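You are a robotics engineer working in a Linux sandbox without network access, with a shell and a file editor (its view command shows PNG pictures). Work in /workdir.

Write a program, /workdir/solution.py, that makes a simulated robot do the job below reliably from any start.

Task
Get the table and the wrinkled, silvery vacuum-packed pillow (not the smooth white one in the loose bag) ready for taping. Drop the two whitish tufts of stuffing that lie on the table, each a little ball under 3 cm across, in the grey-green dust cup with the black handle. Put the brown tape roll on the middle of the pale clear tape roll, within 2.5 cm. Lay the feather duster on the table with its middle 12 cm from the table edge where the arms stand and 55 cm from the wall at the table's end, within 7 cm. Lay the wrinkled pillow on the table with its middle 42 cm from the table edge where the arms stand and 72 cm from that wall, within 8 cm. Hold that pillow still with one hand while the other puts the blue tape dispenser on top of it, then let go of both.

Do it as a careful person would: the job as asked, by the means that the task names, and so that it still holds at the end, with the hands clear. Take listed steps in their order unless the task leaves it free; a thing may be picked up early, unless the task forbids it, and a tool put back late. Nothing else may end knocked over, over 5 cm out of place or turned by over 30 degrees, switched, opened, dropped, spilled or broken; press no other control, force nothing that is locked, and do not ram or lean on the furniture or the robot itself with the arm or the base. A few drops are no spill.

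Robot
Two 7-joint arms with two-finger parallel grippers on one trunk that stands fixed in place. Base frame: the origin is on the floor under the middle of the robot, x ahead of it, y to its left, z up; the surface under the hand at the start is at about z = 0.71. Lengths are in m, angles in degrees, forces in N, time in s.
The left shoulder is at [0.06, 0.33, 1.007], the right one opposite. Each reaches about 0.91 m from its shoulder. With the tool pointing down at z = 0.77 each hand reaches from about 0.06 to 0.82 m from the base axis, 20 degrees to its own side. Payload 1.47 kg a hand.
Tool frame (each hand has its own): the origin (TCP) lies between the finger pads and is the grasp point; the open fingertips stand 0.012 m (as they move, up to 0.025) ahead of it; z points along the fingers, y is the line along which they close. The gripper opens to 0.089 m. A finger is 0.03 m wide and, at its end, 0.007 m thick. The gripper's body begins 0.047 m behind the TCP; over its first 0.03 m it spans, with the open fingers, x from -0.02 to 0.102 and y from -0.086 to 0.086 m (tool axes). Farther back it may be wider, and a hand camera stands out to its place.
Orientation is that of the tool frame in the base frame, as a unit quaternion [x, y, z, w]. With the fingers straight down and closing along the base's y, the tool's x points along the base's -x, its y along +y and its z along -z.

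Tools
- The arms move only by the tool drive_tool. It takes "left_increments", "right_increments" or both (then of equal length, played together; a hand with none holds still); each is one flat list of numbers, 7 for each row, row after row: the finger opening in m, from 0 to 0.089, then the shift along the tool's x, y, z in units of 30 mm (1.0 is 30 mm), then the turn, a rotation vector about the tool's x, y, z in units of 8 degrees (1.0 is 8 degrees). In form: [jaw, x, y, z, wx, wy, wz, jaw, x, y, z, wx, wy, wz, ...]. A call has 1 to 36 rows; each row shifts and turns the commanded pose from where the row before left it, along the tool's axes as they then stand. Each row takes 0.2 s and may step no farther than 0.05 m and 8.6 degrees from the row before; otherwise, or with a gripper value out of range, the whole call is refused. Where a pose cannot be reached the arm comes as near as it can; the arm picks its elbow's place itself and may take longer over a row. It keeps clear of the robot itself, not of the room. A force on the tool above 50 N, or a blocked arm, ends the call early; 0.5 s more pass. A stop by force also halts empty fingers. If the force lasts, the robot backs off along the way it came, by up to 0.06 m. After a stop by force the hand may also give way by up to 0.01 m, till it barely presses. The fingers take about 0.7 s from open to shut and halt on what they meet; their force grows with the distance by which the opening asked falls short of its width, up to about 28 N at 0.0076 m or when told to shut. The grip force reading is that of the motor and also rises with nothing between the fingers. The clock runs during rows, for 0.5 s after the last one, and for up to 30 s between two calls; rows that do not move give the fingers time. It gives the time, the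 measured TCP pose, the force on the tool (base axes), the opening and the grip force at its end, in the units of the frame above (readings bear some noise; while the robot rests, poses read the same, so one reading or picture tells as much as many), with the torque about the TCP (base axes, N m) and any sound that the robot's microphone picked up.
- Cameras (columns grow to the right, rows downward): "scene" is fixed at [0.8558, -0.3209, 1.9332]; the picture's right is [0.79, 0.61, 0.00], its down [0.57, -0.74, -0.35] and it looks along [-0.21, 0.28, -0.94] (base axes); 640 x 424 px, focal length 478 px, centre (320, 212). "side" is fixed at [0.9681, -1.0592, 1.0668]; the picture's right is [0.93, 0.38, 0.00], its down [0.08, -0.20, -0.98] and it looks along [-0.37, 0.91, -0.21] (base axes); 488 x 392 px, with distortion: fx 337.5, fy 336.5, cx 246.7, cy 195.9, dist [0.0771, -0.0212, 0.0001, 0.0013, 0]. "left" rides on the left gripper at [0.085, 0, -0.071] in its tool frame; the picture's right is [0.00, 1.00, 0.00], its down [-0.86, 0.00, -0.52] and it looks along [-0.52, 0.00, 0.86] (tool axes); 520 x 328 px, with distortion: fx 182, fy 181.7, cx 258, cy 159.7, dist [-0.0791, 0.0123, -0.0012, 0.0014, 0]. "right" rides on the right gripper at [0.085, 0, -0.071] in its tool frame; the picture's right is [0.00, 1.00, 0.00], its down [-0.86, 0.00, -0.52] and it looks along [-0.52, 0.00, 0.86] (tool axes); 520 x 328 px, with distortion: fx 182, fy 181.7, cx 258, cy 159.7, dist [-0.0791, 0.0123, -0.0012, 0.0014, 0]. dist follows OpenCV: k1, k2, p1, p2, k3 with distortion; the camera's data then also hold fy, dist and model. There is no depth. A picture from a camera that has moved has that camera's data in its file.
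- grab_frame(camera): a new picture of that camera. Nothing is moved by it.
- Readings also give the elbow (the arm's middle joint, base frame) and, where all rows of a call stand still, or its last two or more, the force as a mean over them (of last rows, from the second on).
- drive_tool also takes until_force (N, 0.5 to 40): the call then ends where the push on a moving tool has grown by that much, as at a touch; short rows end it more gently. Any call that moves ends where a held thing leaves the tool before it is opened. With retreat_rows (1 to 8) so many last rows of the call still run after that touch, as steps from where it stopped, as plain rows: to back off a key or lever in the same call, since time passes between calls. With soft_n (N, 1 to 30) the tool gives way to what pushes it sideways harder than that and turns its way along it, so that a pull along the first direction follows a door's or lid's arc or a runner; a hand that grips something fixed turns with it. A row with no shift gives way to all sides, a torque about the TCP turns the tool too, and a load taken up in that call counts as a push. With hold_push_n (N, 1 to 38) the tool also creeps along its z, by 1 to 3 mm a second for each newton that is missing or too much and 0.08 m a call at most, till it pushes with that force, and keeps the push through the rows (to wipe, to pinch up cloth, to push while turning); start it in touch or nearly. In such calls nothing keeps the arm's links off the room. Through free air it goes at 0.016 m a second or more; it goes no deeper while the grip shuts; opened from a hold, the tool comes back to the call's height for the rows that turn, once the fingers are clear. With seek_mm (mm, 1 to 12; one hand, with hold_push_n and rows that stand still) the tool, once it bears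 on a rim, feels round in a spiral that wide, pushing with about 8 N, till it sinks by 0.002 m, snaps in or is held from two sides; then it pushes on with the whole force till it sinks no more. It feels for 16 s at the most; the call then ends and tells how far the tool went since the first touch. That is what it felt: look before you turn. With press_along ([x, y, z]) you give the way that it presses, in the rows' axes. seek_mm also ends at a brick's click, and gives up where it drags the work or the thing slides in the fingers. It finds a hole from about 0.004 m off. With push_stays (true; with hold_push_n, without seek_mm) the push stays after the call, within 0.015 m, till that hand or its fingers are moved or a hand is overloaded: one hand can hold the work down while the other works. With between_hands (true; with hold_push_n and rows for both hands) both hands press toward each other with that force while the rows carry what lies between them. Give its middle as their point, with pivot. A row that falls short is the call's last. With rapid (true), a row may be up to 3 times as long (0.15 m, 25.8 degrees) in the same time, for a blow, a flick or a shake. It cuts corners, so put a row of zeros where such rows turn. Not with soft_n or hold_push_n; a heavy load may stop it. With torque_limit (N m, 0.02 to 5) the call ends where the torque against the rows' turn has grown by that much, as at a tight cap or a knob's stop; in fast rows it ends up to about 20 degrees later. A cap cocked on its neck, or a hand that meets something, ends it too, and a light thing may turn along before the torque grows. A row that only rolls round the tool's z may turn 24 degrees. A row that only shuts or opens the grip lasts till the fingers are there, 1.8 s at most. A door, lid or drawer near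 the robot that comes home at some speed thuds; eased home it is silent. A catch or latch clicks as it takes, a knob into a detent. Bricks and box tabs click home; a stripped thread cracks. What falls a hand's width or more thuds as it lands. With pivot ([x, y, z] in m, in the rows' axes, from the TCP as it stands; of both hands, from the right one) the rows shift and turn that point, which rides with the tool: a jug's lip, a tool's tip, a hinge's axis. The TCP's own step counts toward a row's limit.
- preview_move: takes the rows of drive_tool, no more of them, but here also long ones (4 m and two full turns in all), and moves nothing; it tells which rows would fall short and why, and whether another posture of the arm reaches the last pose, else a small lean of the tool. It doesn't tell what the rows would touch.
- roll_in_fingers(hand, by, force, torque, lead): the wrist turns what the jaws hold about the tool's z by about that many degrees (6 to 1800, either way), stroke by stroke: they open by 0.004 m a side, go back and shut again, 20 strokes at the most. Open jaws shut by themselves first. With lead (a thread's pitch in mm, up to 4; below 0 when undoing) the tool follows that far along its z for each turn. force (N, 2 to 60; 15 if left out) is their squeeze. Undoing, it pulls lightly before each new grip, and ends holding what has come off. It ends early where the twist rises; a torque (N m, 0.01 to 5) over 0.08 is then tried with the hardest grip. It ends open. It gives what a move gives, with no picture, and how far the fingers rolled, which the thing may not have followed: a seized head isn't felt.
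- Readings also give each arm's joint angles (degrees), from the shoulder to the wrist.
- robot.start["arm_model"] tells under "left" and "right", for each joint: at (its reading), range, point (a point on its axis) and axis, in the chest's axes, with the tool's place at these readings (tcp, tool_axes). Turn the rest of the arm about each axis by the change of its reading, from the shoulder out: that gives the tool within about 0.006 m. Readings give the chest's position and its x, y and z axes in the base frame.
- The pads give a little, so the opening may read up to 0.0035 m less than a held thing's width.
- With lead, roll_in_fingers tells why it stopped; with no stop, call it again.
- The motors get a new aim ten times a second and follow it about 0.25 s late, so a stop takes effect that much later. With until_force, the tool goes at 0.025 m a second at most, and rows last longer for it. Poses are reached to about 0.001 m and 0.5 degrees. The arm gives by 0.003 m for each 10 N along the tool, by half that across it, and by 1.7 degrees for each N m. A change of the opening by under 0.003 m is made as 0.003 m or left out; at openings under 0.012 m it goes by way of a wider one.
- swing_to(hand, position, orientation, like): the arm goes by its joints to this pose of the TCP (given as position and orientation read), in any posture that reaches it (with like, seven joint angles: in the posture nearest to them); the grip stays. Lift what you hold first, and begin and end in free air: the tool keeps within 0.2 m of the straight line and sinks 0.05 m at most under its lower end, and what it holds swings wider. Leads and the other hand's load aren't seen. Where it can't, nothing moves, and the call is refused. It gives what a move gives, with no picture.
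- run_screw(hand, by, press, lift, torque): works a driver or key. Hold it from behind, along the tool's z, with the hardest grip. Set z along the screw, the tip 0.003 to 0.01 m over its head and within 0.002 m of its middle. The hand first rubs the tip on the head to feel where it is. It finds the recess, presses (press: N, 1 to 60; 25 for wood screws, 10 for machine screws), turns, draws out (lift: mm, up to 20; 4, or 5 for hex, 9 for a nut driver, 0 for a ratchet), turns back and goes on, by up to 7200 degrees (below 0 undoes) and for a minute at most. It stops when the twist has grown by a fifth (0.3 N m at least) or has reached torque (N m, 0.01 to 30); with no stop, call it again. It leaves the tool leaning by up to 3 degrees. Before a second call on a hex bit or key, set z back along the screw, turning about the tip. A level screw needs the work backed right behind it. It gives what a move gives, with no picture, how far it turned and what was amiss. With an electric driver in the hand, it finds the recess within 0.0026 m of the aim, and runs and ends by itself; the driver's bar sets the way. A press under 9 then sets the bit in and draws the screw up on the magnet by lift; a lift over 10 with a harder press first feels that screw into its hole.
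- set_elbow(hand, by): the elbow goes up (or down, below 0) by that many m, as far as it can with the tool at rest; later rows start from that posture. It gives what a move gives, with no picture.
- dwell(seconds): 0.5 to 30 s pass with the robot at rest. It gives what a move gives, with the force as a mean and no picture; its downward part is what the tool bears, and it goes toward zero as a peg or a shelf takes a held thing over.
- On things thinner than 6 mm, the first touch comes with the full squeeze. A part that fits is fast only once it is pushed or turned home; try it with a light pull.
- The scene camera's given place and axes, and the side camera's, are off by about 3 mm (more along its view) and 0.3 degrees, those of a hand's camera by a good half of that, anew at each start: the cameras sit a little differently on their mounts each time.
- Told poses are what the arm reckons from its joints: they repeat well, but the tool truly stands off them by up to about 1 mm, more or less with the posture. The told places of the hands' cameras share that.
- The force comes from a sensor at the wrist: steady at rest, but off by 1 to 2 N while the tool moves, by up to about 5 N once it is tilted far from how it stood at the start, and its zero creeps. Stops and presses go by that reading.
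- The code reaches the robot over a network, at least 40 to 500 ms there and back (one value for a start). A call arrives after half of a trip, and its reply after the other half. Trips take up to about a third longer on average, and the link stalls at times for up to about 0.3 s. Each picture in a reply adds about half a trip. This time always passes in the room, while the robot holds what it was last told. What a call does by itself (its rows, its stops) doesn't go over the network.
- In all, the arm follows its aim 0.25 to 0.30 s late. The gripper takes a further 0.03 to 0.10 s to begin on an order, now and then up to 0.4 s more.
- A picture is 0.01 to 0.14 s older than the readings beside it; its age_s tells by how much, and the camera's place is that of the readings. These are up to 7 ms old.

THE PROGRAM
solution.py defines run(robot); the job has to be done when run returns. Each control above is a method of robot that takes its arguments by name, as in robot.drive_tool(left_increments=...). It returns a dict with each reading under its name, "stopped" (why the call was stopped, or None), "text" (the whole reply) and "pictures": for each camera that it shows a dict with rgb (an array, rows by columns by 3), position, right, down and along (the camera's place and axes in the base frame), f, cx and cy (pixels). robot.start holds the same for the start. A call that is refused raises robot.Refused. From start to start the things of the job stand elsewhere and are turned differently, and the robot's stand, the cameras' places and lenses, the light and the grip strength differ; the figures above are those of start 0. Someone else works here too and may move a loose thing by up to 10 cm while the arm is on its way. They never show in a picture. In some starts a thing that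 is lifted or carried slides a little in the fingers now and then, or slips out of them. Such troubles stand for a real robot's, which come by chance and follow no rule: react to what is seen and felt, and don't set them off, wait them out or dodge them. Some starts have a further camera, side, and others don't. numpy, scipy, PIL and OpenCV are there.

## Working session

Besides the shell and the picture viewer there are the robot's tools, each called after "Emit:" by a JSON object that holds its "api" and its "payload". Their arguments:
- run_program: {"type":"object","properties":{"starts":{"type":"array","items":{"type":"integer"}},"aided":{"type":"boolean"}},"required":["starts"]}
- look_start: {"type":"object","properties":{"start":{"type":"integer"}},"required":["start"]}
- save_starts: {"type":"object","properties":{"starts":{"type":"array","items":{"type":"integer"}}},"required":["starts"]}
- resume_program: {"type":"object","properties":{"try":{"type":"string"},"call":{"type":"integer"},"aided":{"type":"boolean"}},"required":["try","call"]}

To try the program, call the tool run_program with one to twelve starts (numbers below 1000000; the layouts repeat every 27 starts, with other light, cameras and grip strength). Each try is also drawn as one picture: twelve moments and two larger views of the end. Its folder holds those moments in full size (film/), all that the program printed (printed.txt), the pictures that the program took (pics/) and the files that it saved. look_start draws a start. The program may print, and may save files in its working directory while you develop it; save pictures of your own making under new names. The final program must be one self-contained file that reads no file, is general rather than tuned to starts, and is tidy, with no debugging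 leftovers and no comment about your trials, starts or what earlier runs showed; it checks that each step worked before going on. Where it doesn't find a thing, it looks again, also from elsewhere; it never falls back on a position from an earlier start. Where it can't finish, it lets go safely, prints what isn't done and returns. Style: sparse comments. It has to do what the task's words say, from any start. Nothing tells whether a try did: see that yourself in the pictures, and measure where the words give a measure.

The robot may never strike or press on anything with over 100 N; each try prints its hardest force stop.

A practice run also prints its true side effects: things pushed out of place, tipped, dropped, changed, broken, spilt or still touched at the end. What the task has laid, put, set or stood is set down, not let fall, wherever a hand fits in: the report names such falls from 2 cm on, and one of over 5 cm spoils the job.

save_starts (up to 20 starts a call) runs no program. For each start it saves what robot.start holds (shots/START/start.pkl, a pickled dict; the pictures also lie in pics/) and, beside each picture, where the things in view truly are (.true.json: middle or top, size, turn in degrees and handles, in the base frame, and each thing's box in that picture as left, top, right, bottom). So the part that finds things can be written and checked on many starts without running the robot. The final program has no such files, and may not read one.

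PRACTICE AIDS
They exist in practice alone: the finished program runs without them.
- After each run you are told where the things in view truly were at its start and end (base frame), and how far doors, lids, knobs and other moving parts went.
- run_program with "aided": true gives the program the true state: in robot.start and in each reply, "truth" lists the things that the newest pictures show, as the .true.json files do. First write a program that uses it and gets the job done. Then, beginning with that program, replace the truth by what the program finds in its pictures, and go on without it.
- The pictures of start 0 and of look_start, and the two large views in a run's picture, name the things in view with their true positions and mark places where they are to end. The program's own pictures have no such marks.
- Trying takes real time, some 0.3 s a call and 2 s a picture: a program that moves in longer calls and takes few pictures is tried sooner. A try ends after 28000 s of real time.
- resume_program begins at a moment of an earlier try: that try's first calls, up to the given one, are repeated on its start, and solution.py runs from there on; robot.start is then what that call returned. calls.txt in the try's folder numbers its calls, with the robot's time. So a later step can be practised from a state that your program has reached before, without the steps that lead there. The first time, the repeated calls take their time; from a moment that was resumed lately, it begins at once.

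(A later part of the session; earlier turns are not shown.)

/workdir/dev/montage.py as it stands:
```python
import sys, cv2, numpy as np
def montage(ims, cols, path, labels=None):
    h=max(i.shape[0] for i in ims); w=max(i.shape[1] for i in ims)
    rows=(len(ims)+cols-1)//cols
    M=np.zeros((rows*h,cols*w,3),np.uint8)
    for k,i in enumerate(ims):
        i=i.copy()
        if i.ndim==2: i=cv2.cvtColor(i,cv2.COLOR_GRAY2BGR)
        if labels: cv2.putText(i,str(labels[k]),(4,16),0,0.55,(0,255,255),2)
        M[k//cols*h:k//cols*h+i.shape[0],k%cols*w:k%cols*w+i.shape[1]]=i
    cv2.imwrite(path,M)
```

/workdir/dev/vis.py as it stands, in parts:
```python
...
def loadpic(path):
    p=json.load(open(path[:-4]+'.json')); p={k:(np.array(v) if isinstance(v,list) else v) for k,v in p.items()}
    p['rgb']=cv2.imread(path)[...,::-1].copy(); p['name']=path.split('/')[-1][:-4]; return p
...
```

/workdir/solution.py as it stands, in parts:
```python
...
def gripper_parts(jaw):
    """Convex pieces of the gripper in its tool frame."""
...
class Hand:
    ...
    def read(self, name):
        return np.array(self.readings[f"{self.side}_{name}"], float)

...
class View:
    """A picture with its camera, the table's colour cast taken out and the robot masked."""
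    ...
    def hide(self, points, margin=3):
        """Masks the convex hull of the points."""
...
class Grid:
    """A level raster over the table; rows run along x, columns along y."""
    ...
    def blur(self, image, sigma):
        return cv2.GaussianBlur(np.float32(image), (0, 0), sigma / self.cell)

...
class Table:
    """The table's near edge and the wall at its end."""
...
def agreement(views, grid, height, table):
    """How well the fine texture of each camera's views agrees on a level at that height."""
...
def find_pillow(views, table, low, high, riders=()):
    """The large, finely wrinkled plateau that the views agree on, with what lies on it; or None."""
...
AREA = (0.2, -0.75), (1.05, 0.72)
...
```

View /tmp/s102.png

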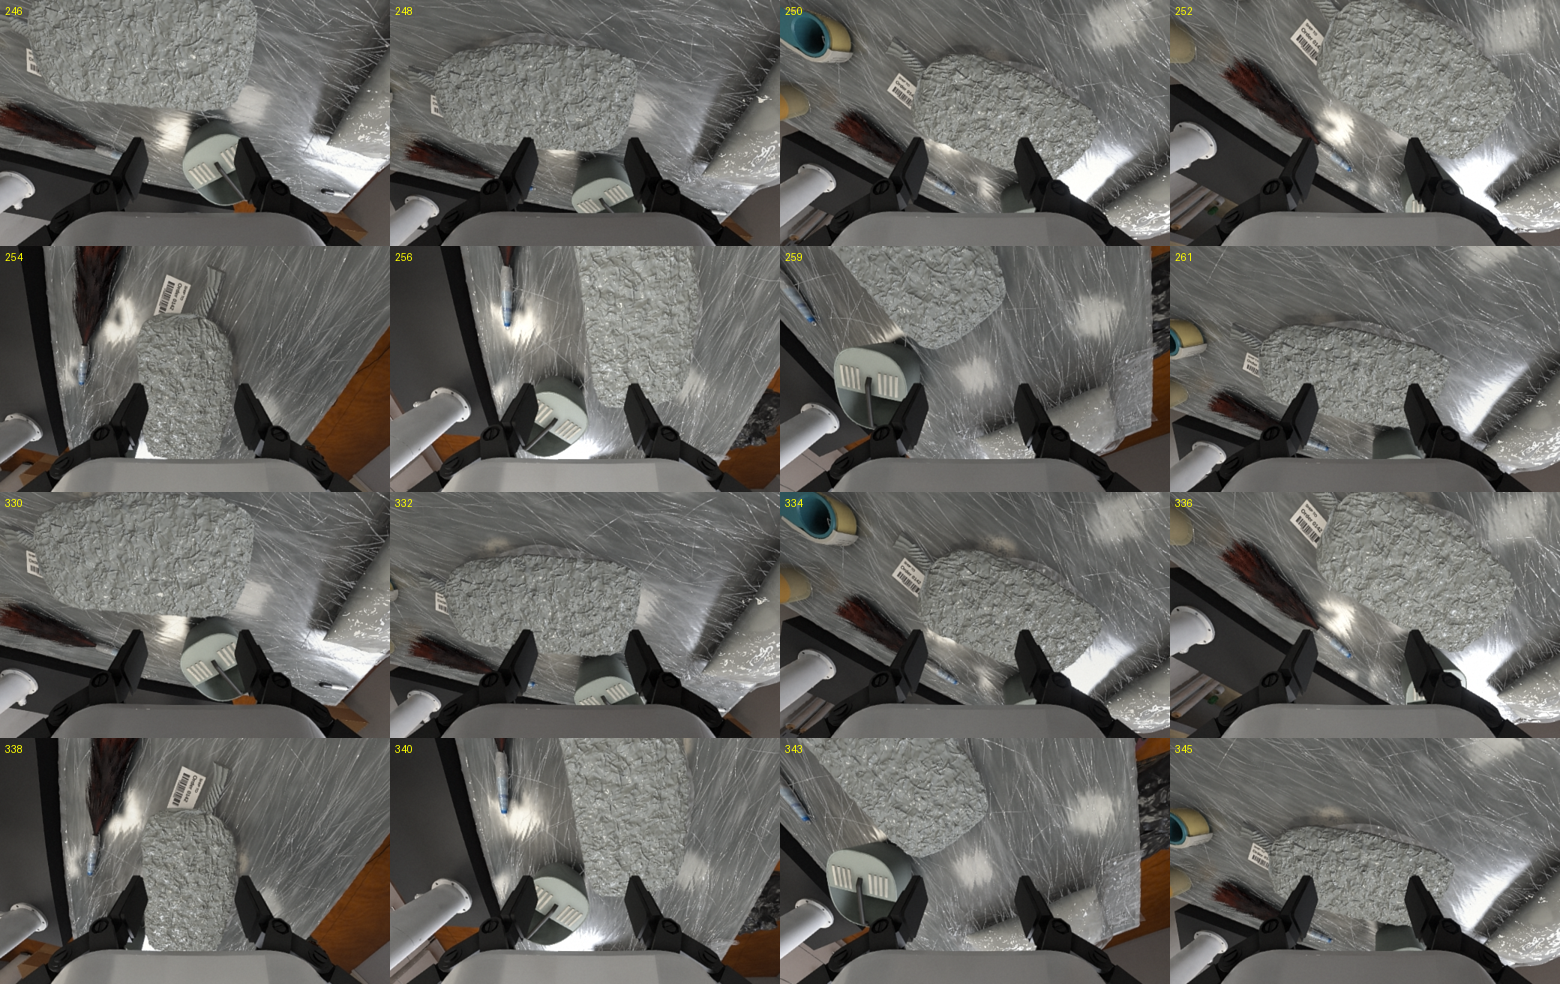

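```bash
cd /workdir && grep -n "^def \|^class \|    def " solution.py | sed -n 1,200p | tr '\n' ';' | cut -c1-7000; echo; grep -n "def find_pillow" -A60 solution.py
```

```text
19:class Failed(Exception):;23:class Missed(Failed):;27:class Slipped(Failed):;30:    def __init__(self, thing):;35:def wrap(angle):;39:def heading(angle):;43:def bearing(vector):;47:def distance(a, b):;51:def turned(points, angle):;56:def tool_axes(yaw, lean):;62:def between(start, end, step=0.035, turn=7.0):;69:def polyline(poses, step):;73:def raised(pose, by):;77:def at_height(pose, height):;81:def fingertip(jaw):;86:def corners(xs, ys, zs):;90:def gripper_parts(jaw):;103:def gripper_points(jaw):;109:def tool_height(tips, lean):;117:class Linkage:;120:    def __init__(self, start, side):;131:    def forward(self, joints):;140:    def solve(self, pose, joints, rounds, upright=0):;155:    def azimuth(self, pose):;158:    def unwound(self, pose):;163:    def posture(self, pose):;173:    def fold(self, pose):;183:    def swivel(self, joints):;190:class Load:;193:    def __init__(self, thing, pose):;198:    def thing(self, pose):;202:    def pose(self, place, yaw, base):;207:class Hand:;210:    def __init__(self, robot, side, readings):;218:    def read(self, name):;221:    def measured(self):;225:    def joints(self):;229:    def width(self):;233:    def pose(self):;239:    def upward_force(self):;242:    def parts(self):;250:    def note(self, reply):;259:    def drive(self, poses, **options):;273:    def swing(self, pose):;287:    def straighten(self):;291:    def rest(self, rows=3):;296:    def set_jaw(self, opening):;301:    def astray(self, joints, leeway):;305:    def move(self, *poses, step=0.035):;332:    def sink(self, height, force=4, step=0.004):;336:    def land(self, height, force, step=0.004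):;347:    def press(self, reading):;356:def lightness(rgb):;360:def warmth(rgb):;365:def redness(rgb):;369:def grain(rgb):;375:def brownness(rgb):;379:def paleness(rgb):;394:class View:;397:    def __init__(self, picture, camera):;411:    def channel(self, name):;416:    def project(self, points):;429:    def hide(self, points, margin=3):;438:    def without(self, things):;446:    def sample(self, image, points):;453:class Grid:;456:    def __init__(self, low, high, cell):;462:    def around(cls, centre, half, cell):;465:    def at(self, height):;468:    def distance(self, point):;471:    def blur(self, image, sigma):;474:    def disc(self, diameter):;477:    def steepness(self, view, spread):;481:    def fuse(self, views, channel, height, spread=0.5):;489:    def peaks(self, image, apart, count):;499:def arc(centre, radius, start, end, count):;503:def rim_pairs(outline, spacing, gaps):;508:    def along(lengths):;518:def flat_pairs(pairs):;522:def cup_pairs():;538:def duster_pairs():;545:class Shape:;548:    def __init__(self, name, top, discs, channel=None, level=0.0, pairs=None, least=0.5, grip=None, jaw=None):;556:class Thing:;559:    def __init__(self, shape, place, yaw=0.0, base=0.0, score=1.0, flip=1):;563:    def point(self, local):;566:    def matches(self, other, within=0.015):;570:    def discs(self):;575:    def hull(self):;602:def pair_scores(image, seen, pairs, cell, pad):;615:def padded(shape, grid):;620:def refine(thing, views, half, cell, yaws):;641:def fit(thing, views):;643:    def usable(view):;651:def find(shape, views, low, high, base=0.0, avoid=(), flips=(1,)):;671:def best_line(level, seen, grid, axis):;688:class Table:;691:    def __init__(self, views):;699:    def from_edge(self, points):;702:    def from_wall(self, points):;705:    def spot(self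, from_edge, from_wall):;708:    def holds(self, points, margin):;713:def agreement(views, grid, height, table):;729:def find_pillow(views, table, low, high, riders=()):;747:def find_clutter(views, table):;760:def ring_around(image, grid, radius):;766:def find_tufts(views, table, low, high, count):;794:def hanging(thing):;799:def hand_body(pose, jaw, load=None):;805:def gaps(body, discs):;812:def clearance(body, discs):;816:def spread(needs, path, slope):;823:def offsets(radius, step):;828:class Room:;831:    def __init__(self, table, clutter, things):;835:    def enter(self, thing):;841:    def lose(self, thing):;845:    def doubt(self, *shapes):;849:    def obstacles(self, *spared, leeway=0.0):;853:    def riders(self):;857:    def in_sight(self):;863:    def unsure(self, body):;869:    def headroom(self, hand, pose, obstacles):;874:    def wall_room(self, pose, body):;878:    def reaches(self, hand, pose):;884:    def choose(self, hand, options, jaw, obstacles, load=None, hover=0.09):;900:    def lookout(self, hand, pose, lift, back=0.0):;909:    def outward_push(self, hand, pose, radius):;919:    def lifted(self, hand, poses):;924:    def route(self, hand, goal):;936:def thinned(poses):;947:def wall_grips(thing, centre, radius, angles, tips):;955:def tuft_grips(tuft):;967:def grips(thing):;986:def vantages(hand, point, height):;1006:class Worker:;1009:    def __init__(self, robot):;1017:    def look(self, hand):;1025:    def travel(self, hand, pose):;1028:    def hover(self, hand, pose, lift, back=0.0):;1031:    def park(self, hand):;1039:    def use(self, hand):;1046:    def sweep(self):;1060:    def survey(self):;1083:    def note_tufts(self, views):;1088:    def known(self, shape):;1101:    def search(self, shape, views, low, high, base):;1107:    def update(self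, view, wanted=None):;1126:    def observe(self, hand, wanted=None):;1137:    def hand_for(self, point):;1140:    def look_over(self, hand, point, height=0.95):;1147:    def check_around(self, body, hand=None):;1159:    def locate(self, shape):;1164:        def best(views, low, high):;1178:    def locate_pillow(self):;1195:    def grip_pose(self, hand, thing):;1201:    def grip_obstacles(self, thing):;1205:    def pressing_hands(self):;1208:    def descend(self, hand, pose, slack):;1217:    def take(self, hand, thing, pose):;1234:    def pick(self, hand, shape):;1251:    def release(self, hand):;1257:    def put(self, hand, pose):;1269:    def free_pose(self, hand, keep_out):;1284:    def set_aside(self, hand, keep_out=NOTHING):;1295:    def let_go(self, hand):;1300:    def recover(self, trouble):;1318:class Job(Worker):;1321:    def __init__(self, robot):;1326:    def spot_tuft(self, hand, place):;1336:    def slide_cup(self, shift):;1344:    def uncrowd(self, hand, tuft):;1361:    def pick_tuft(self, hand, tuft):;1393:    def drop_tuft(self, hand):;1411:    def release_tuft(self, hand, cup, pose):;1430:    def drop_tufts(self):;1442:    def rolls_stacked(self):;1446:    def stack_rolls(self):;1467:    def pillow_track(self, obstacles, reach):;1478:    def pillow_lane(self):;1484:    def duster_places(self, reach):;1493:    def duster_pose(self, load, reach):;1497:    def clear_the_way(self):;1512:    def lies_right(self, shape):;1517:    def lay_duster(self):;1534:    def pressing_pose(self, hands, spots, jaw):;1545:    def press_pillow(self, hand, pose, jaw, force):;1557:    def lay_pillow(self):;1583:    def pillow_loaded(self):;1588:    def load_pillow(self):;1612:    def attempt(self, step, done, tries):;1625:    def work(self):;

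729:def find_pillow(views, table, low, high, riders=()):
730-    """The large, finely wrinkled plateau that the views agree on, with what lies on it; or None."""
731-    grid = Grid(low, high, 0.003)
732-    high_up = np.max([agreement(views, grid, height, table) for height in np.arange(0.04, 0.076, 0.005)], axis=0)
733-    mask = grid.blur(high_up - agreement(views, grid, 0.0, table), 0.008) > 0.2
734-    for x, y, radius, _ in (disc for rider in riders for disc in rider.discs()):
735-        mask |= grid.distance((x, y)) < radius + 0.015
736-    mask = cv2.morphologyEx(np.uint8(ndimage.binary_fill_holes(mask)), cv2.MORPH_OPEN, grid.disc(0.11))
737-    labels, count = ndimage.label(mask)
738-    if not count:
739-        return None
740-    points = grid.xy[labels == 1 + np.argmax(np.bincount(labels.ravel())[1:])].astype(float)
741-    area = len(points) * grid.cell ** 2
742-    axis = np.linalg.eigh(np.cov(points.T))[1][:, 1]
743-    pillow = Thing(PILLOW, points.mean(0), bearing(axis * np.sign(axis @ table.wallward)), score=area)
744-    return pillow if 0.07 < area < 0.17 else None
745-
746-
747-def find_clutter(views, table):
748-    """Discs over the large white bundles that are no part of the job."""
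749-    grid = Grid((table.edge, -1.0), (table.edge + DEPTH, table.wall + 0.05), 0.01)
750-    levels = []
751-    for view in views:
752-        light, seen = view.sample(cv2.blur(view.channel("light"), (7, 7)), grid.at(0.03))
753-        levels.append(np.where(seen & (grid.distance(view.origin) < 0.55), light, np.inf))
754-    dimmest = np.min(levels, axis=0)
755-    white = np.uint8((dimmest > 0.25) & np.isfinite(dimmest) & table.holds(grid.xy, 0.0))
756-    middles = grid.xy[::3, ::3][cv2.erode(white, grid.disc(0.09))[::3, ::3] > 0]
757-    return np.c_[middles, np.tile([0.055, TABLE + 0.15], (len(middles), 1))]
758-
759-
760-def ring_around(image, grid, radius):
761-    """For each cell, the twelve values on a ring around it, least first."""
762-    shifts = np.rint(arc((0, 0), radius, 0, 330, 12) / grid.cell).astype(int)
763-    return np.sort([np.roll(image, tuple(shift), (0, 1)) for shift in shifts], axis=0)
764-
765-
766-def find_tufts(views, table, low, high, count):
767-    """The small spots that are brighter and creamier than the table on all sides, best first."""
768-    grid = Grid(low, high, 0.0015)
769-    points = grid.at(0.006)
770-    total = weights = np.zeros(grid.xy.shape[:2], np.float32)
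771-    for view in views:
772-        light, seen = view.sample(view.channel("light"), points)
773-        light = grid.blur(cv2.medianBlur(light, 5), 0.0015)
774-        tint = grid.blur(view.sample(view.channel("tint"), points)[0], 0.003)
775-        ring = ring_around(light, grid, 0.012)
776-        # A glint, unlike a tuft, has a bright halo.
777-        halo = np.maximum(ring[6] - ring_around(light, grid, 0.022).mean(0), 0)
778-        signs = grid.blur(light, 0.002) - ring[-2] - 2 * halo, tint - ring_around(tint, grid, 0.014)[6]
779-        # Against the lamp's glare a tuft does not stand out, so such views have no say there.
780-        weight = cv2.erode(np.uint8(seen), grid.disc(0.024), borderValue=0) * grid.steepness(view, 0.5)
781-        weight *= np.clip(1 - ring.mean(0), 0.02, 1)
782-        total, weights = total + weight * np.clip(signs, -0.3, 1.2).mean(0), weights + weight
783-    scores = total / (weights + 0.15) * table.holds(grid.xy, 0.015)
784-    tufts = []
785-    for value, row, column in grid.peaks(scores, 0.018, count):
786-        mass = np.maximum(scores - 0.4 * value, 1e-9) * (grid.distance(grid.xy[row, column]) < 0.011)
787-        tufts.append(Thing(TUFT, np.tensordot(mass, grid.xy, 2) / mass.sum(), score=value))
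788-    return tufts
789-
```

```bash
cd /workdir && cat dev/load.py; grep -n "    def known" -B60 -A50 solution.py
```

```text
import sys,glob,json,pickle,time; sys.path.insert(0,'/workdir/dev')
from montage import *
from vis import loadpic
def src(*ns):
    return '\n'.join(open(f).read() for f in sorted(glob.glob('/workdir/src/*.py')) if not ns or int(f.split('/')[-1][:2]) in ns)
def survey_views(run):
    log=json.load(open(run+'/log.json'))
    fs=[f for f in sorted(glob.glob(run+'/pics/*.png')) if '/000_' not in f]
    out=[]
    for f,s in zip(fs,log['shots']):
        v=View(loadpic(f),s['cam']); v.cam=s['cam']; v.file=f; v.state=s
        for side in ('left','right'):
            R=Rotation.from_quat(s[side+'_orientation']).as_matrix()
            for q in gripper_parts(s[side+'_gripper_width']): v.hide(np.array(s[side+'_position'])+q@R.T)
        out.append(v)
    return out,log['truth']
SURVEYS=['runs/009_start1','runs/009_start5']+sorted(glob.glob('/workdir/runs/010_*'))
def rundir(r): return r if '/' in r else sorted(glob.glob(f'/workdir/runs/*{r}'))[-1]
def shot_file(run,n):
    run=rundir(run); log=json.load(open(run+'/log.json')); fs=[f for f in sorted(glob.glob(run+'/pics/*.png'),key=lambda f:int(f.split('/')[-1].split('_')[0])) if '/000_' not in f]
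    k=max(i for i,s in enumerate(log['shots']) if s['n']<=n); return fs[k],log['shots'][k]
def shot(run,n):
    f,s=shot_file(run,n); v=View(loadpic(f),s['cam']); v.state=s; v.file=f
    for side in ('left','right'):
        R=Rotation.from_quat(s[side+'_orientation']).as_matrix()
        for q in gripper_parts(s[side+'_gripper_width']): v.hide(np.array(s[side+'_position'])+q@R.T)
    return v
def shots(run,a,b):
    return [shot(run,s['n']) for s in json.load(open(rundir(run)+'/log.json'))['shots'] if a<=s['n']<=b]
1028-    def hover(self, hand, pose, lift, back=0.0):
1029-        self.travel(hand, self.room.lookout(hand, pose, lift, back))
1030-
1031-    def park(self, hand):
1032-        if hand.pressing:
1033-            hand.pressing = False
1034-            hand.set_jaw(max(hand.jaw, 0.02))
1035-            hand.move(raised(hand.pose, 0.02), step=0.004)
1036-        if distance(hand.pose, hand.parked) > 0.01 or hand.pose[2] < 1.0:
1037-            self.travel(hand, hand.parked)
1038-
1039-    def use(self, hand):
1040-        if hand.pressing:
1041-            self.park(hand)
1042-        if not hand.other.pressing:
1043-            self.park(hand.other)
1044-        return hand
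1045-
1046-    def sweep(self):
1047-        """Pictures of the whole table from both hands, every second time from other places."""
1048-        views, shift = [], (0, -0.04 * (self.sweeps % 2), 0, 0, 0)
1049-        self.sweeps += 1
1050-        for hand in self.hands if self.room else ():
1051-            self.park(hand)
1052-        for hand in self.hands:
1053-            hand.jaw = hand.jaw if hand.load else 0.02
1054-            for pose in SURVEY[hand.side]:
1055-                hand.move(np.add(pose, shift))
1056-                views.append(self.look(hand))
1057-            hand.move(hand.parked)
1058-        return views
1059-
1060-    def survey(self):
1061-        for hand in self.hands:
1062-            hand.set_jaw(0.02)
1063-            first = raised(SURVEY[hand.side][0], 0.06)
1064-            if not hand.swing(first):
1065-                hand.move(first)
1066-        views, things = self.sweep(), {}
1067-        for shape in (CUP, BROWN, DISPENSER, PALE, DUSTER):
1068-            thing = find(shape, views, *AREA, avoid=things.values())
1069-            if thing:
1070-                things[shape] = thing
1071-        views = [view.without(things.values()) for view in views]
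1072-        table = Table(views)
1073-        pillow = find_pillow(views, table, *AREA)
1074-        if pillow:
1075-            things[PILLOW] = pillow
1076-            views = [view.without([pillow]) for view in views]
1077-        self.room = Room(table, find_clutter(views, table), things)
1078-        self.left.table = self.right.table = table
1079-        self.note_tufts(views)
1080-        for shape in (CUP, BROWN, DISPENSER, PALE, DUSTER, PILLOW):
1081-            self.known(shape)
1082-
1083-    def note_tufts(self, views):
1084-        table = self.room.table
1085-        spots = find_tufts(views, table, (table.edge, -0.7), (0.88, 0.3), 8)
1086-        self.room.tufts = [spot for spot in spots if spot.score > 0.28]
1087-
1088:    def known(self, shape):
1089-        thing = self.room.things.get(shape)
1090-        if thing and thing.score:
1091-            return thing
1092-        if self.not_found.count(shape) < 3:
1093-            thing = self.locate_pillow() if shape is PILLOW else self.locate(shape)
1094-            if thing:
1095-                self.room.things[shape] = thing
1096-                self.room.fresh.add(shape)
1097-                return thing
1098-            self.not_found.append(shape)
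1099-        raise Failed(f"the {shape.name} was not found")
1100-
1101-    def search(self, shape, views, low, high, base):
1102-        # The other rolls have pale parts too.
1103-        others = [thing for thing in self.room.things.values() if shape is PALE and thing.shape in (BROWN, DISPENSER)]
1104-        flips = (1, -1) if shape is DISPENSER and shape in self.room.fallen else (1,)
1105-        return find(shape, views, low, high, base, others, flips)
1106-
1107-    def update(self, view, wanted=None):
1108-        """Notes which things are in their places and which have moved; returns the wanted one if it is seen."""
1109-        room, found = self.room, None
1110-        for thing in room.in_sight():
1111-            shape = thing.shape
1112-            if not thing.score or (shape is not wanted and distance(view.origin, thing.place) > 0.3):
1113-                continue
1114-            seen = self.search(shape, [view], thing.place - 0.13, thing.place + 0.13, thing.base)
1115-            if not seen:
1116-                continue
1117-            if shape is wanted and (seen.matches(thing) or seen.score > shape.least + 0.15):
1118-                found = room.things[shape] = seen
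1119-                room.fresh.add(shape)
1120-            elif seen.matches(thing, 0.025):
1121-                room.fresh.add(shape)
1122-            elif seen.score > shape.least + 0.3 and shape not in room.fresh:
1123-                room.things[shape] = seen
1124-        return found
1125-
1126-    def observe(self, hand, wanted=None):
1127-        """Looks at the load and at what lies around; returns the wanted thing if it is seen."""
1128-        view = self.look(hand)
1129-        if hand.load and hand.load.shape in (BROWN, DISPENSER):
1130-            held = fit(hand.load.thing(hand.pose), [view])
1131-            if held.score > 0.55:
1132-                hand.load = Load(held, hand.pose)
1133-        if hand.load and hand.load.shape is not TUFT:
1134-            view = view.without([hand.load.thing(hand.pose)])
1135-        return self.update(view, wanted)
1136-
1137-    def hand_for(self, point):
1138-        return self.use(self.left if point[1] > -0.1 else self.right)
```

```bash
cd /workdir && sed -n 394,497p solution.py; sed -n 713,728p solution.py; sed -n 1140,1194p solution.py; sed -n 1467,1516p solution.py; sed -n 671,712p solution.py; cat dev/trace.py; cat runs/047_start102/pics/246_right.json
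```

```text
class View:
    """A picture with its camera, the table's colour cast taken out and the robot masked."""

    def __init__(self, picture, camera):
        self.camera = camera
        self.origin = np.array(picture["position"], float)
        self.axes = np.array([picture["right"], picture["down"], picture["along"]], float)
        self.focal = np.array([picture["f"], picture.get("fy", picture["f"])], float)
        self.centre = np.array([picture["cx"], picture["cy"]], float)
        self.dist = np.array(picture.get("dist", np.zeros(5)), float)
        rgb = np.asarray(picture["rgb"], np.float32)
        pixels = rgb[::4, ::4].reshape(-1, 3)
        grey = pixels[(np.ptp(pixels, axis=1) < 0.3 * pixels.max(1)) & (pixels.min(1) > 40) & (pixels.max(1) < 245)]
        self.rgb = rgb / (np.median(grey, axis=0) if len(grey) > 50 else np.float32(128))
        self.free = np.ones(rgb.shape[:2], np.uint8)
        self.channels = {}

    def channel(self, name):
        if name not in self.channels:
            self.channels[name] = np.float32(CHANNELS[name](self.rgb))
        return self.channels[name]

    def project(self, points):
        local = (np.asarray(points, np.float32) - np.float32(self.origin)) @ np.float32(self.axes.T)
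        depth = np.maximum(local[..., 2], 1e-3)
        x, y = np.clip(local[..., 0] / depth, -3, 3), np.clip(local[..., 1] / depth, -3, 3)
        k1, k2, p1, p2, k3 = self.dist.tolist()
        r2 = x * x + y * y
        near = np.minimum(r2, 4.0)
        scale = 1 + near * (k1 + near * (k2 + near * k3))
        u = x * scale + 2 * p1 * x * y + p2 * (r2 + 2 * x * x)
        v = y * scale + p1 * (r2 + 2 * y * y) + 2 * p2 * x * y
        (fx, fy), (cx, cy) = self.focal.tolist(), self.centre.tolist()
        return fx * u + cx, fy * v + cy

    def hide(self, points, margin=3):
        """Masks the convex hull of the points."""
        points = np.asarray(points, float)
        points = points[(points - self.origin) @ self.axes[2] > 0.005]
        if len(points) > 2:
            hull = cv2.convexHull(np.stack(self.project(points), axis=-1).astype(np.int32))
            cv2.fillConvexPoly(self.free, hull, 0)
            cv2.polylines(self.free, [hull], True, 0, 2 * margin)

    def without(self, things):
        """A copy in which these things are masked too."""
        view = copy.copy(self)
        view.free = self.free.copy()
        for thing in things:
            view.hide(thing.hull())
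        return view

    def sample(self, image, points):
        """The image's values at a grid of points, and which of them are in sight."""
        u, v = self.project(points)
        seen = cv2.remap(self.free, u, v, cv2.INTER_NEAREST, borderValue=0) > 0
        return cv2.remap(image, u, v, cv2.INTER_LINEAR, borderMode=cv2.BORDER_REPLICATE), seen


class Grid:
    """A level raster over the table; rows run along x, columns along y."""

    def __init__(self, low, high, cell):
        self.low, self.cell = np.array(low, float), cell
        xs, ys = (np.arange(a, b + cell / 2, cell) for a, b in zip(low, high))
        self.xy = np.stack(np.meshgrid(xs, ys, indexing="ij"), axis=-1).astype(np.float32)

    @classmethod
    def around(cls, centre, half, cell):
        return cls(np.asarray(centre) - half, np.asarray(centre) + half, cell)

    def at(self, height):
        return np.dstack([self.xy, np.full(self.xy.shape[:2], TABLE + height, np.float32)])

    def distance(self, point):
        return np.hypot(self.xy[..., 0] - float(point[0]), self.xy[..., 1] - float(point[1]))

    def blur(self, image, sigma):
        return cv2.GaussianBlur(np.float32(image), (0, 0), sigma / self.cell)

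    def disc(self, diameter):
        return cv2.getStructuringElement(cv2.MORPH_ELLIPSE, (int(diameter / self.cell / 2) * 2 + 1,) * 2)

    def steepness(self, view, spread):
        """A weight that favours what the view sees from right above."""
        return np.exp(-0.5 * (self.distance(view.origin) / (spread * float(view.origin[2] - TABLE))) ** 2)

    def fuse(self, views, channel, height, spread=0.5):
        total, weights = 0.0, 1e-9
        for view in views:
            values, seen = view.sample(view.channel(channel), self.at(height))
            weight = seen * self.steepness(view, spread)
            total, weights = total + weight * values, weights + weight
        return np.float32(total / weights), weights > 1e-4

    def peaks(self, image, apart, count):
        """The best local maxima as (value, row, column)."""
        image, found = image.copy(), []
        for _ in range(count):
            row, column = np.unravel_index(np.argmax(image), image.shape)
            found.append((float(image[row, column]), row, column))
            image[self.distance(self.xy[row, column]) < apart] = -np.inf
        return found

def agreement(views, grid, height, table):
    """How well the fine texture of each camera's views agrees on a level at that height."""
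    points, products, pairs = grid.at(height), 0.0, 0.0
    for camera in {view.camera for view in views}:
        total = squares = weights = weight_squares = np.float32(0)
        for view in (view for view in views if view.camera == camera):
            values, seen = view.sample(view.channel("grain"), points)
            stretch = np.float32(height / (view.origin[2] - TABLE - height))
            beyond = points + stretch * (points - np.float32(view.origin))
            weight = seen * table.holds(beyond, 0.01) * grid.steepness(view, 0.65)
            total, squares = total + weight * values, squares + (weight * values) ** 2
            weights, weight_squares = weights + weight, weight_squares + weight ** 2
        products, pairs = products + total ** 2 - squares, pairs + weights ** 2 - weight_squares
    return grid.blur(products, 0.009) / (grid.blur(pairs, 0.009) + 0.01)


    def look_over(self, hand, point, height=0.95):
        options = vantages(hand, np.asarray(point), height)
        pose = self.room.choose(hand, options, hand.jaw, self.room.obstacles(), hover=0)[1]
        if pose is not None:
            self.travel(hand, pose)
        return self.look(hand)

    def check_around(self, body, hand=None):
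        """Takes a look at whatever may have been moved into the way of a body; False if nothing needs one."""
        unsure = self.room.unsure(body)
        for shape in unsure:
            thing = self.room.things[shape]
            if thing.score and shape not in self.room.fresh:
                view = self.look_over(self.use(hand) if hand else self.hand_for(thing.place), thing.place)
                if not self.update(view, shape):
                    self.room.doubt(shape)
            self.known(shape)
        return bool(unsure)

    def locate(self, shape):
        """Looks for a thing from around its last place, then from all over the table."""
        last = self.room.things.get(shape)
        bases = {0.0, {BROWN: PALE.top, DISPENSER: 0.058, DUSTER: 0.058}.get(shape, 0.0)}

        def best(views, low, high):
            found = [self.search(shape, views, low, high, base) for base in bases]
            return max(filter(None, found), key=lambda thing: thing.score, default=None)

        thing, views = None, []
        if last:
            hand = self.hand_for(last.place)
            for shift in turned([(0, 0), (0.1, 0), (0.05, -0.1), (0.05, 0.1)], hand.linkage.azimuth(last.place)):
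                views.append(self.look_over(hand, last.place + shift))
                thing = best(views, last.place - 0.2, last.place + 0.2) if len(views) > 1 else None
                if thing:
                    break
        return thing or best(self.sweep(), *AREA)

    def locate_pillow(self):
        room, last = self.room, self.room.things.get(PILLOW)
        others = [thing for thing in room.things.values() if thing is not last and thing.base < 0.02]
        pillow, views = None, []
        if last:
            hand, half = self.use(self.right), (0.32, 0.42)
            for spots in ([(-0.13, 0.06), (-0.13, -0.06), (0.13, -0.06), (0.13, 0.06)],
                          [(0.22, 0), (0, 0.14), (-0.25, 0), (0, -0.14)]):
                views += [self.look_over(hand, last.point(spot), 0.98).without(others) for spot in spots]
                pillow = find_pillow(views, room.table, last.place - half, last.place + half, room.riders())
                if pillow and pillow.score > 0.1:
                    break
        if not pillow:
            views = [view.without(others) for view in self.sweep()]
            pillow = find_pillow(views, room.table, *AREA, room.riders())
        return pillow

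    def pillow_track(self, obstacles, reach):
        """The best place for the pillow near its goal, the room on its way there, and the discs that it sweeps."""
        pillow, goal = self.room.things[PILLOW], self.room.table.spot(*PILLOW_GOAL)
        rated = []
        for shift in offsets(reach, 0.01):
            stages = [Thing(PILLOW, place, pillow.yaw) for place in np.linspace(pillow.place, goal + shift, 6)[1:]]
            room = min(clearance(hanging(stage), obstacles) for stage in stages)
            rated.append((np.hypot(*shift) + 3 * max(0.025 - room, 0), room, stages))
        _, room, stages = min(rated, key=lambda entry: entry[0])
        return stages[-1].place, room, np.concatenate([stage.discs() for stage in stages])

    def pillow_lane(self):
        """The discs that have to stay free for the pillow."""
        if PILLOW not in self.room.things:
            return NOTHING
        return self.pillow_track(self.room.obstacles(PILLOW, DUSTER, DISPENSER), 0.05)[2]

    def duster_places(self, reach):
        """Ways (cost, duster) to lie near its goal, wholly on the table and clear of the pillow's place."""
        table, lane = self.room.table, self.pillow_lane()
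        for shift, yaw in itertools.product(offsets(reach, 0.0125), range(0, 360, 10)):
            duster = Thing(DUSTER, table.spot(*DUSTER_GOAL) + shift, yaw)
            discs = hanging(duster)
            if (table.from_edge(discs) - discs[:, 2]).min() > 0.005 and clearance(discs, lane) > 0.02:
                yield np.hypot(*shift) + abs(heading(yaw) @ table.outward) / 100, duster

    def duster_pose(self, load, reach):
        options = [(cost, load.pose(duster.place, duster.yaw, 0)) for cost, duster in self.duster_places(reach)]
        return self.room.choose(self.left, options, DUSTER.jaw, self.room.obstacles(DUSTER), load)

    def clear_the_way(self):
        """Moves the dispenser aside if it stands where the duster or the pillow has to go."""
        things, hand = self.room.things, self.left
        if DISPENSER not in things or PILLOW not in things or things[DISPENSER].base > 0.02:
            return
        blocked = self.pillow_track(things[DISPENSER].discs(), 0.021)[1] < 0.02
        if DUSTER in things and not self.lies_right(DUSTER):
            load = Load(things[DUSTER], self.grip_pose(hand, things[DUSTER]))
            blocked = blocked or self.duster_pose(load, 0.029)[0] < 0.027
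        if blocked:
            places = sorted(self.duster_places(0.026), key=lambda place: place[0])
            keep_out = np.vstack([self.pillow_lane(), *(duster.discs() + [0, 0, 0.02, 0] for _, duster in places[:4])])
            self.pick(hand, DISPENSER)
            self.set_aside(hand, keep_out)

    def lies_right(self, shape):
        goal, within = {DUSTER: (DUSTER_GOAL, 0.058), PILLOW: (PILLOW_GOAL, 0.062)}[shape]
        thing = self.known(shape)
        return thing.base < 0.02 and distance(thing.place, self.room.table.spot(*goal)) < within

def best_line(level, seen, grid, axis):
    """The long line, about square to a base axis, across which the level rises most: (unit normal, offset)."""
    level = np.where(seen, level, np.nan)
    steps = np.clip(np.roll(level, -2, axis) - np.roll(level, 2, axis), -1, 1)[2:-2, 2:-2]
    points, steps = grid.xy[2:-2, 2:-2][np.isfinite(steps)], steps[np.isfinite(steps)]
    lines = []
    for angle in 90 * axis + np.arange(-8, 8.1, 0.5):
        offsets = points @ heading(angle)
        bins = np.rint((offsets - offsets.min()) / grid.cell).astype(int)
        means = np.bincount(bins, steps) / np.maximum(np.bincount(bins), 0.5 / grid.cell)
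        lines.append((means.max(), angle, offsets.min() + means.argmax() * grid.cell))
    step, angle, offset = max(lines)
    if step < 0.25:
        raise Failed("the table's edge or the wall was not seen")
    return heading(angle), offset


class Table:
    """The table's near edge and the wall at its end."""

    def __init__(self, views):
        grid = Grid((0.0, -0.6), (0.4, 0.5), 0.003)
        light, seen = grid.fuse(views, "light", 0.0)
        level = np.clip(light, -3, -1) / 2 - grid.fuse(views, "brown", 0.0)[0]
        self.outward, self.edge = best_line(level, seen, grid, 0)
        grid = Grid((self.edge + 0.02, 0.4), (1.05, 1.0), 0.003)
        self.wallward, self.wall = best_line(*grid.fuse(views, "light", 0.0), grid, 1)

    def from_edge(self, points):
        return np.asarray(points)[..., :2] @ self.outward - self.edge

    def from_wall(self, points):
        return self.wall - np.asarray(points)[..., :2] @ self.wallward

    def spot(self, from_edge, from_wall):
        return np.linalg.solve([self.outward, self.wallward], [self.edge + from_edge, self.wall - from_wall])

    def holds(self, points, margin):
        ahead = self.from_edge(points)
        return (ahead > margin) & (ahead < DEPTH - margin) & (self.from_wall(points) > margin)




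# ---- dev tracing ----
import json as _json, time as _time, traceback as _tb
_L = open('log.txt', 'w'); _S = {'depth': 0, 'R': None, 'truth': {}, 'n': 0, 'shots': []}
def _f(x):
    if isinstance(x, Thing):
        s = f"<{x.shape.name.split()[-1] if x.shape not in (BROWN, PALE) else x.shape.name.split()[0]} {x.place[0]:.3f},{x.place[1]:.3f} y{x.yaw:.0f} b{x.base:.3f} s{x.score:.2f}"
        T = _S['truth'].get(x.shape)
        if T:
            t = min(T, key=lambda t: distance(t['centre'], x.place))
            s += f" e{distance(t['centre'], x.place) * 1000:.0f}"
        return s + '>'
    if isinstance(x, Shape): return x.name
    if isinstance(x, Hand): return x.side[0].upper()
    if isinstance(x, np.ndarray) and x.size < 8: return '[' + ' '.join(f'{v:.3f}' if abs(v) < 2 else f'{v:.0f}' for v in x.ravel()) + ']'
    if isinstance(x, (list, tuple)) and len(x) < 9: return '(' + ' '.join(map(_f, x)) + ')'
    if isinstance(x, (float, np.floating)): return f'{x:.3f}'
    if isinstance(x, (int, bool, str, type(None), np.bool_, Exception)): return str(x)
    return '.'
def _log(s):
    _L.write(f"{_S['R']['time']:6.1f} #{_S['n']} " + ' ' * _S['depth'] + s + '\n'); _L.flush()
def _wrap(cls, name, enter=False):
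    fn = getattr(cls, name)
    def w(self, *a, **k):
        args = ' '.join(map(_f, ([self] if cls is Hand else []) + list(a)))
        if enter: _log(f'> {name} {args}')
        _S['depth'] += 1
        try: r = fn(self, *a, **k)
        except Exception as e:
            _S['depth'] -= 1; _log(f'! {name} {args}: {type(e).__name__} {e}'); raise
        _S['depth'] -= 1
        extra = f' z{self.pose[2]:.4f} F{self.upward_force:.1f} w{self.width:.4f}' if cls is Hand else ''
        if name == 'observe' and a[0].load: extra = ' held ' + _f(a[0].load.thing(a[0].pose))
        if not enter or r is not None: _log(f'{name} {"" if enter else args} -> {_f(r)}{extra}')
        return r
    w.__name__ = name
    setattr(cls, name, w)
for _n in 'sink land set_jaw press'.split(): _wrap(Hand, _n)
for _n in 'observe locate locate_pillow check_around'.split(): _wrap(Worker, _n)
for _n in 'pick take put set_aside recover let_go sweep'.split(): _wrap(Worker, _n, True)
for _n in 'spot_tuft'.split(): _wrap(Job, _n)
for _n in 'drop_tufts slide_cup pick_tuft drop_tuft stack_rolls lay_duster lay_pillow load_pillow press_pillow'.split(): _wrap(Job, _n, True)
def _truth(T):
    g = lambda n: [t for t in T if t['name'] == n and 'moves' not in t]
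    for sh, n in [(CUP, 'dust cup'), (BROWN, 'packing tape roll'), (PALE, 'packing tape roll'), (DISPENSER, 'tape dispenser'), (DUSTER, 'feather duster'), (PILLOW, 'vacuum-packed pillow'), (TUFT, 'stuffing tuft')]:
        _S['truth'][sh] = g(n)
class _Proxy:
    def __init__(self, robot): self._r = robot; self.start = robot.start; self.Refused = robot.Refused
    def __getattr__(self, name):
        fn = getattr(self._r, name)
        def call(**k):
            try: r = fn(**k)
            except self.Refused as e:
                _log(f'REFUSED {name} {e}'); raise
            finally: _S['n'] += 1
            if name == 'grab_frame':
                if r.get('truth'): _truth(r['truth'])
                _S['shots'].append({'n': _S['n'], 'cam': k['camera'], 'truth': r.get('truth'), **{q: v for q, v in _S['R'].items() if q.startswith(('left_', 'right_'))}})
            elif r.get('stopped') and not ('until_force' in k and 'as much as' in r['stopped']): _log(f'STOP {name} {r["stopped"][:150]} ' + ' '.join(f'{q}={np.round(r[q], 3).tolist()}' for q in r if q.endswith(('position', 'orientation', 'angles', 'elbow'))))
            if r.get('sound') or 'hear' in r.get('text', '') or 'thud' in r.get('text', ''): _log('SOUND ' + str(r.get('sound') or [l for l in r['text'].split('\n') if 'hear' in l or 'thud' in l]))
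            return r
        return call
_init, _survey, _run = Worker.__init__, Worker.survey, run
def _init2(self, robot):
    _init(self, robot); _S['R'] = self.left.readings; _S['job'] = self
def _survey2(self):
    _survey(self)
    _S['truth'] = {}; _truth([t for s in _S['shots'] for t in s['truth'] or []])
    _log('survey ' + ' '.join(map(_f, self.room.things.values())) + ' goals ' + _f(self.room.table.spot(.12, .55)) + _f(self.room.table.spot(.42, .72)))
    _log('tufts ' + _f(self.room.tufts))
Worker.__init__, Worker.survey = _init2, _survey2
def run(robot):
    t0 = _time.process_time()
    try: _run(_Proxy(robot))
    except Exception:
        _log(_tb.format_exc()); raise
    finally:
        _log(f'cpu {_time.process_time() - t0:.0f}')
        _json.dump({'truth': robot.start.get('truth'), 'shots': _S['shots']}, open('log.json', 'w'))
{"position": [0.5868, -0.1954, 1.0635], "right": [0.2477, -0.9689, -0.0011], "down": [-0.9053, -0.2318, 0.356], "along": [-0.3451, -0.0873, -0.9346], "f": 182.0, "cx": 258.0, "cy": 159.7, "fy": 181.7, "dist": [-0.0791, 0.0123, -0.0012, 0.0014, 0], "model": "radial", "age_s": 0.067}
```

```bash
cd /workdir && sed -n 1006,1027p solution.py && cat dev/vis.py | head -30 && cat > dev/t_p102.py <<'EOF'
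import sys; sys.path.insert(0,'/workdir/dev')
import glob, json, numpy as np
from vis import loadpic
exec(open('/workdir/keep/v6_clean.py').read())
CAM=np.array([[0,1,0],[-0.857,0,-0.515],[-0.515,0,0.857]])
def view(f,jaw):
    p=loadpic(f); v=View(p,f.split('_')[-1][:-4])
    R=v.axes.T@CAM
    tcp=v.origin-R@np.array([0.085,0,-0.071])
    for q in gripper_parts(jaw): v.hide(tcp+q@R.T)
    v.file=f
    return v
def pics(run,a,b,jaw):
    return [view(f,jaw) for f in sorted(glob.glob(run+'/pics/*.png')) if a<=int(f.split('/')[-1][:3])<=b]
def level(views,table,low,high):
    grid=Grid(low,high,0.003)
    hs=np.arange(0.04,0.076,0.005)
    st=[agreement(views,grid,h,table) for h in hs]
    return grid,grid.blur(np.max(st,0)-agreement(views,grid,0.0,table),0.008),hs[np.argmax(st,0)],np.max(st,0),agreement(views,grid,0.0,table)
if __name__=='__main__':
    run='/workdir/runs/047_start102'
    sv=pics(run,1,60,0.02); table=Table(sv)
    p=find_pillow(sv,table,*AREA); print('survey',p and (p.place,p.yaw,p.score))
    last=np.array([0.577,-0.082]); half=np.array([.32,.42])
    ims=[]
    for a,b,j in [(246,252,.08),(246,261,.08),(268,310,.08),(330,336,.08),(330,345,.08),(351,396,.08),(483,490,.02),(483,499,.02)]:
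        vs=pics(run,a,b,j)
        p=find_pillow(vs,table,last-half,last+half)
        print(a,b,len(vs),p and (p.place.round(3),round(p.yaw),round(p.score,3)))
        g,l,h,top,flat=level(vs,table,last-half,last+half)
        ims.append(np.vstack([np.clip(l/0.6,0,1),l>0.2,np.clip(top/0.6,0,1),np.clip(flat/.6,0,1)]))
    cv2.imwrite('/tmp/p102.png',cv2.resize(np.uint8(255*np.hstack(ims)),None,fx=.7,fy=.7))
EOF
python3 dev/t_p102.py
```

```text
class Worker:
    """Looks, picks up and puts down, and keeps the room up to date."""

    def __init__(self, robot):
        self.robot, self.room, self.sweeps, self.not_found = robot, None, 0, []
        self.troubles = Failed, robot.Refused
        readings = dict(robot.start)
        self.left, self.right = Hand(robot, "left", readings), Hand(robot, "right", readings)
        self.hands = self.right, self.left
        self.left.other, self.right.other = self.hands

    def look(self, hand):
        view = View(self.robot.grab_frame(camera=hand.side)["pictures"][hand.side], hand.side)
        for each in self.hands:
            gripper, arm = each.parts()
            for part in gripper + ([] if each is hand else arm):
                view.hide(part)
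        return view

    def travel(self, hand, pose):
        hand.move(*self.room.route(hand, pose), step=0.025 if hand.load else 0.035)

import sys,glob,json; sys.path.insert(0,'/workdir/dev')
from montage import *
np.set_printoptions(precision=4, suppress=True, linewidth=200)
def loadpic(path):
    p=json.load(open(path[:-4]+'.json')); p={k:(np.array(v) if isinstance(v,list) else v) for k,v in p.items()}
    p['rgb']=cv2.imread(path)[...,::-1].copy(); p['name']=path.split('/')[-1][:-4]; return p
def proj(p,P):
    d=np.asarray(P,float)-p['position']; z=d@p['along']; x=d@p['right']/z; y=d@p['down']/z
    if 'dist' in p:
        k1,k2,p1,p2,k3=p['dist']; r=x*x+y*y; s=1+r*(k1+r*(k2+r*k3))
        x,y=x*s+2*p1*x*y+p2*(r+2*x*x), y*s+p1*(r+2*y*y)+2*p2*x*y
    return p['f']*x+p['cx'], p.get('fy',p['f'])*y+p['cy']
def local(p,c,yaw,z,half,res):
    """image columns = local u, rows = -local v"""
    a=np.radians(yaw); u=np.array([np.cos(a),np.sin(a),0]); v=np.array([-np.sin(a),np.cos(a),0])
    s=np.arange(-half[0],half[0],res); t=-np.arange(-half[1],half[1],res)
    P=np.array([c[0],c[1],z])+s[None,:,None]*u+t[:,None,None]*v
    X,Y=proj(p,P)
    return cv2.remap(p['rgb'][...,::-1],X.astype('f4'),Y.astype('f4'),cv2.INTER_CUBIC)
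def grid(im,half,res,step):
    im=im.copy()
    for k in range(-30,31):
        col=(0,0,255) if k==0 else (0,255,255)
        for j in range(-30,31):
            cv2.circle(im,(int(round((half[0]+k*step)/res)),int(round((half[1]+j*step)/res))),1,(0,0,255) if k==0 or j==0 else (0,255,255),-1)
    return im
survey (array([ 0.8255, -0.0043]), 100.3117854520616, 0.108684)
246 252 4 (array([ 0.59 , -0.077]), 104, 0.093)
246 261 8 None
268 310 17 None
330 336 4 (array([ 0.579, -0.087]), 102, 0.097)
330 345 8 None
351 396 17 None
483 490 4 None
483 499 8 None
```

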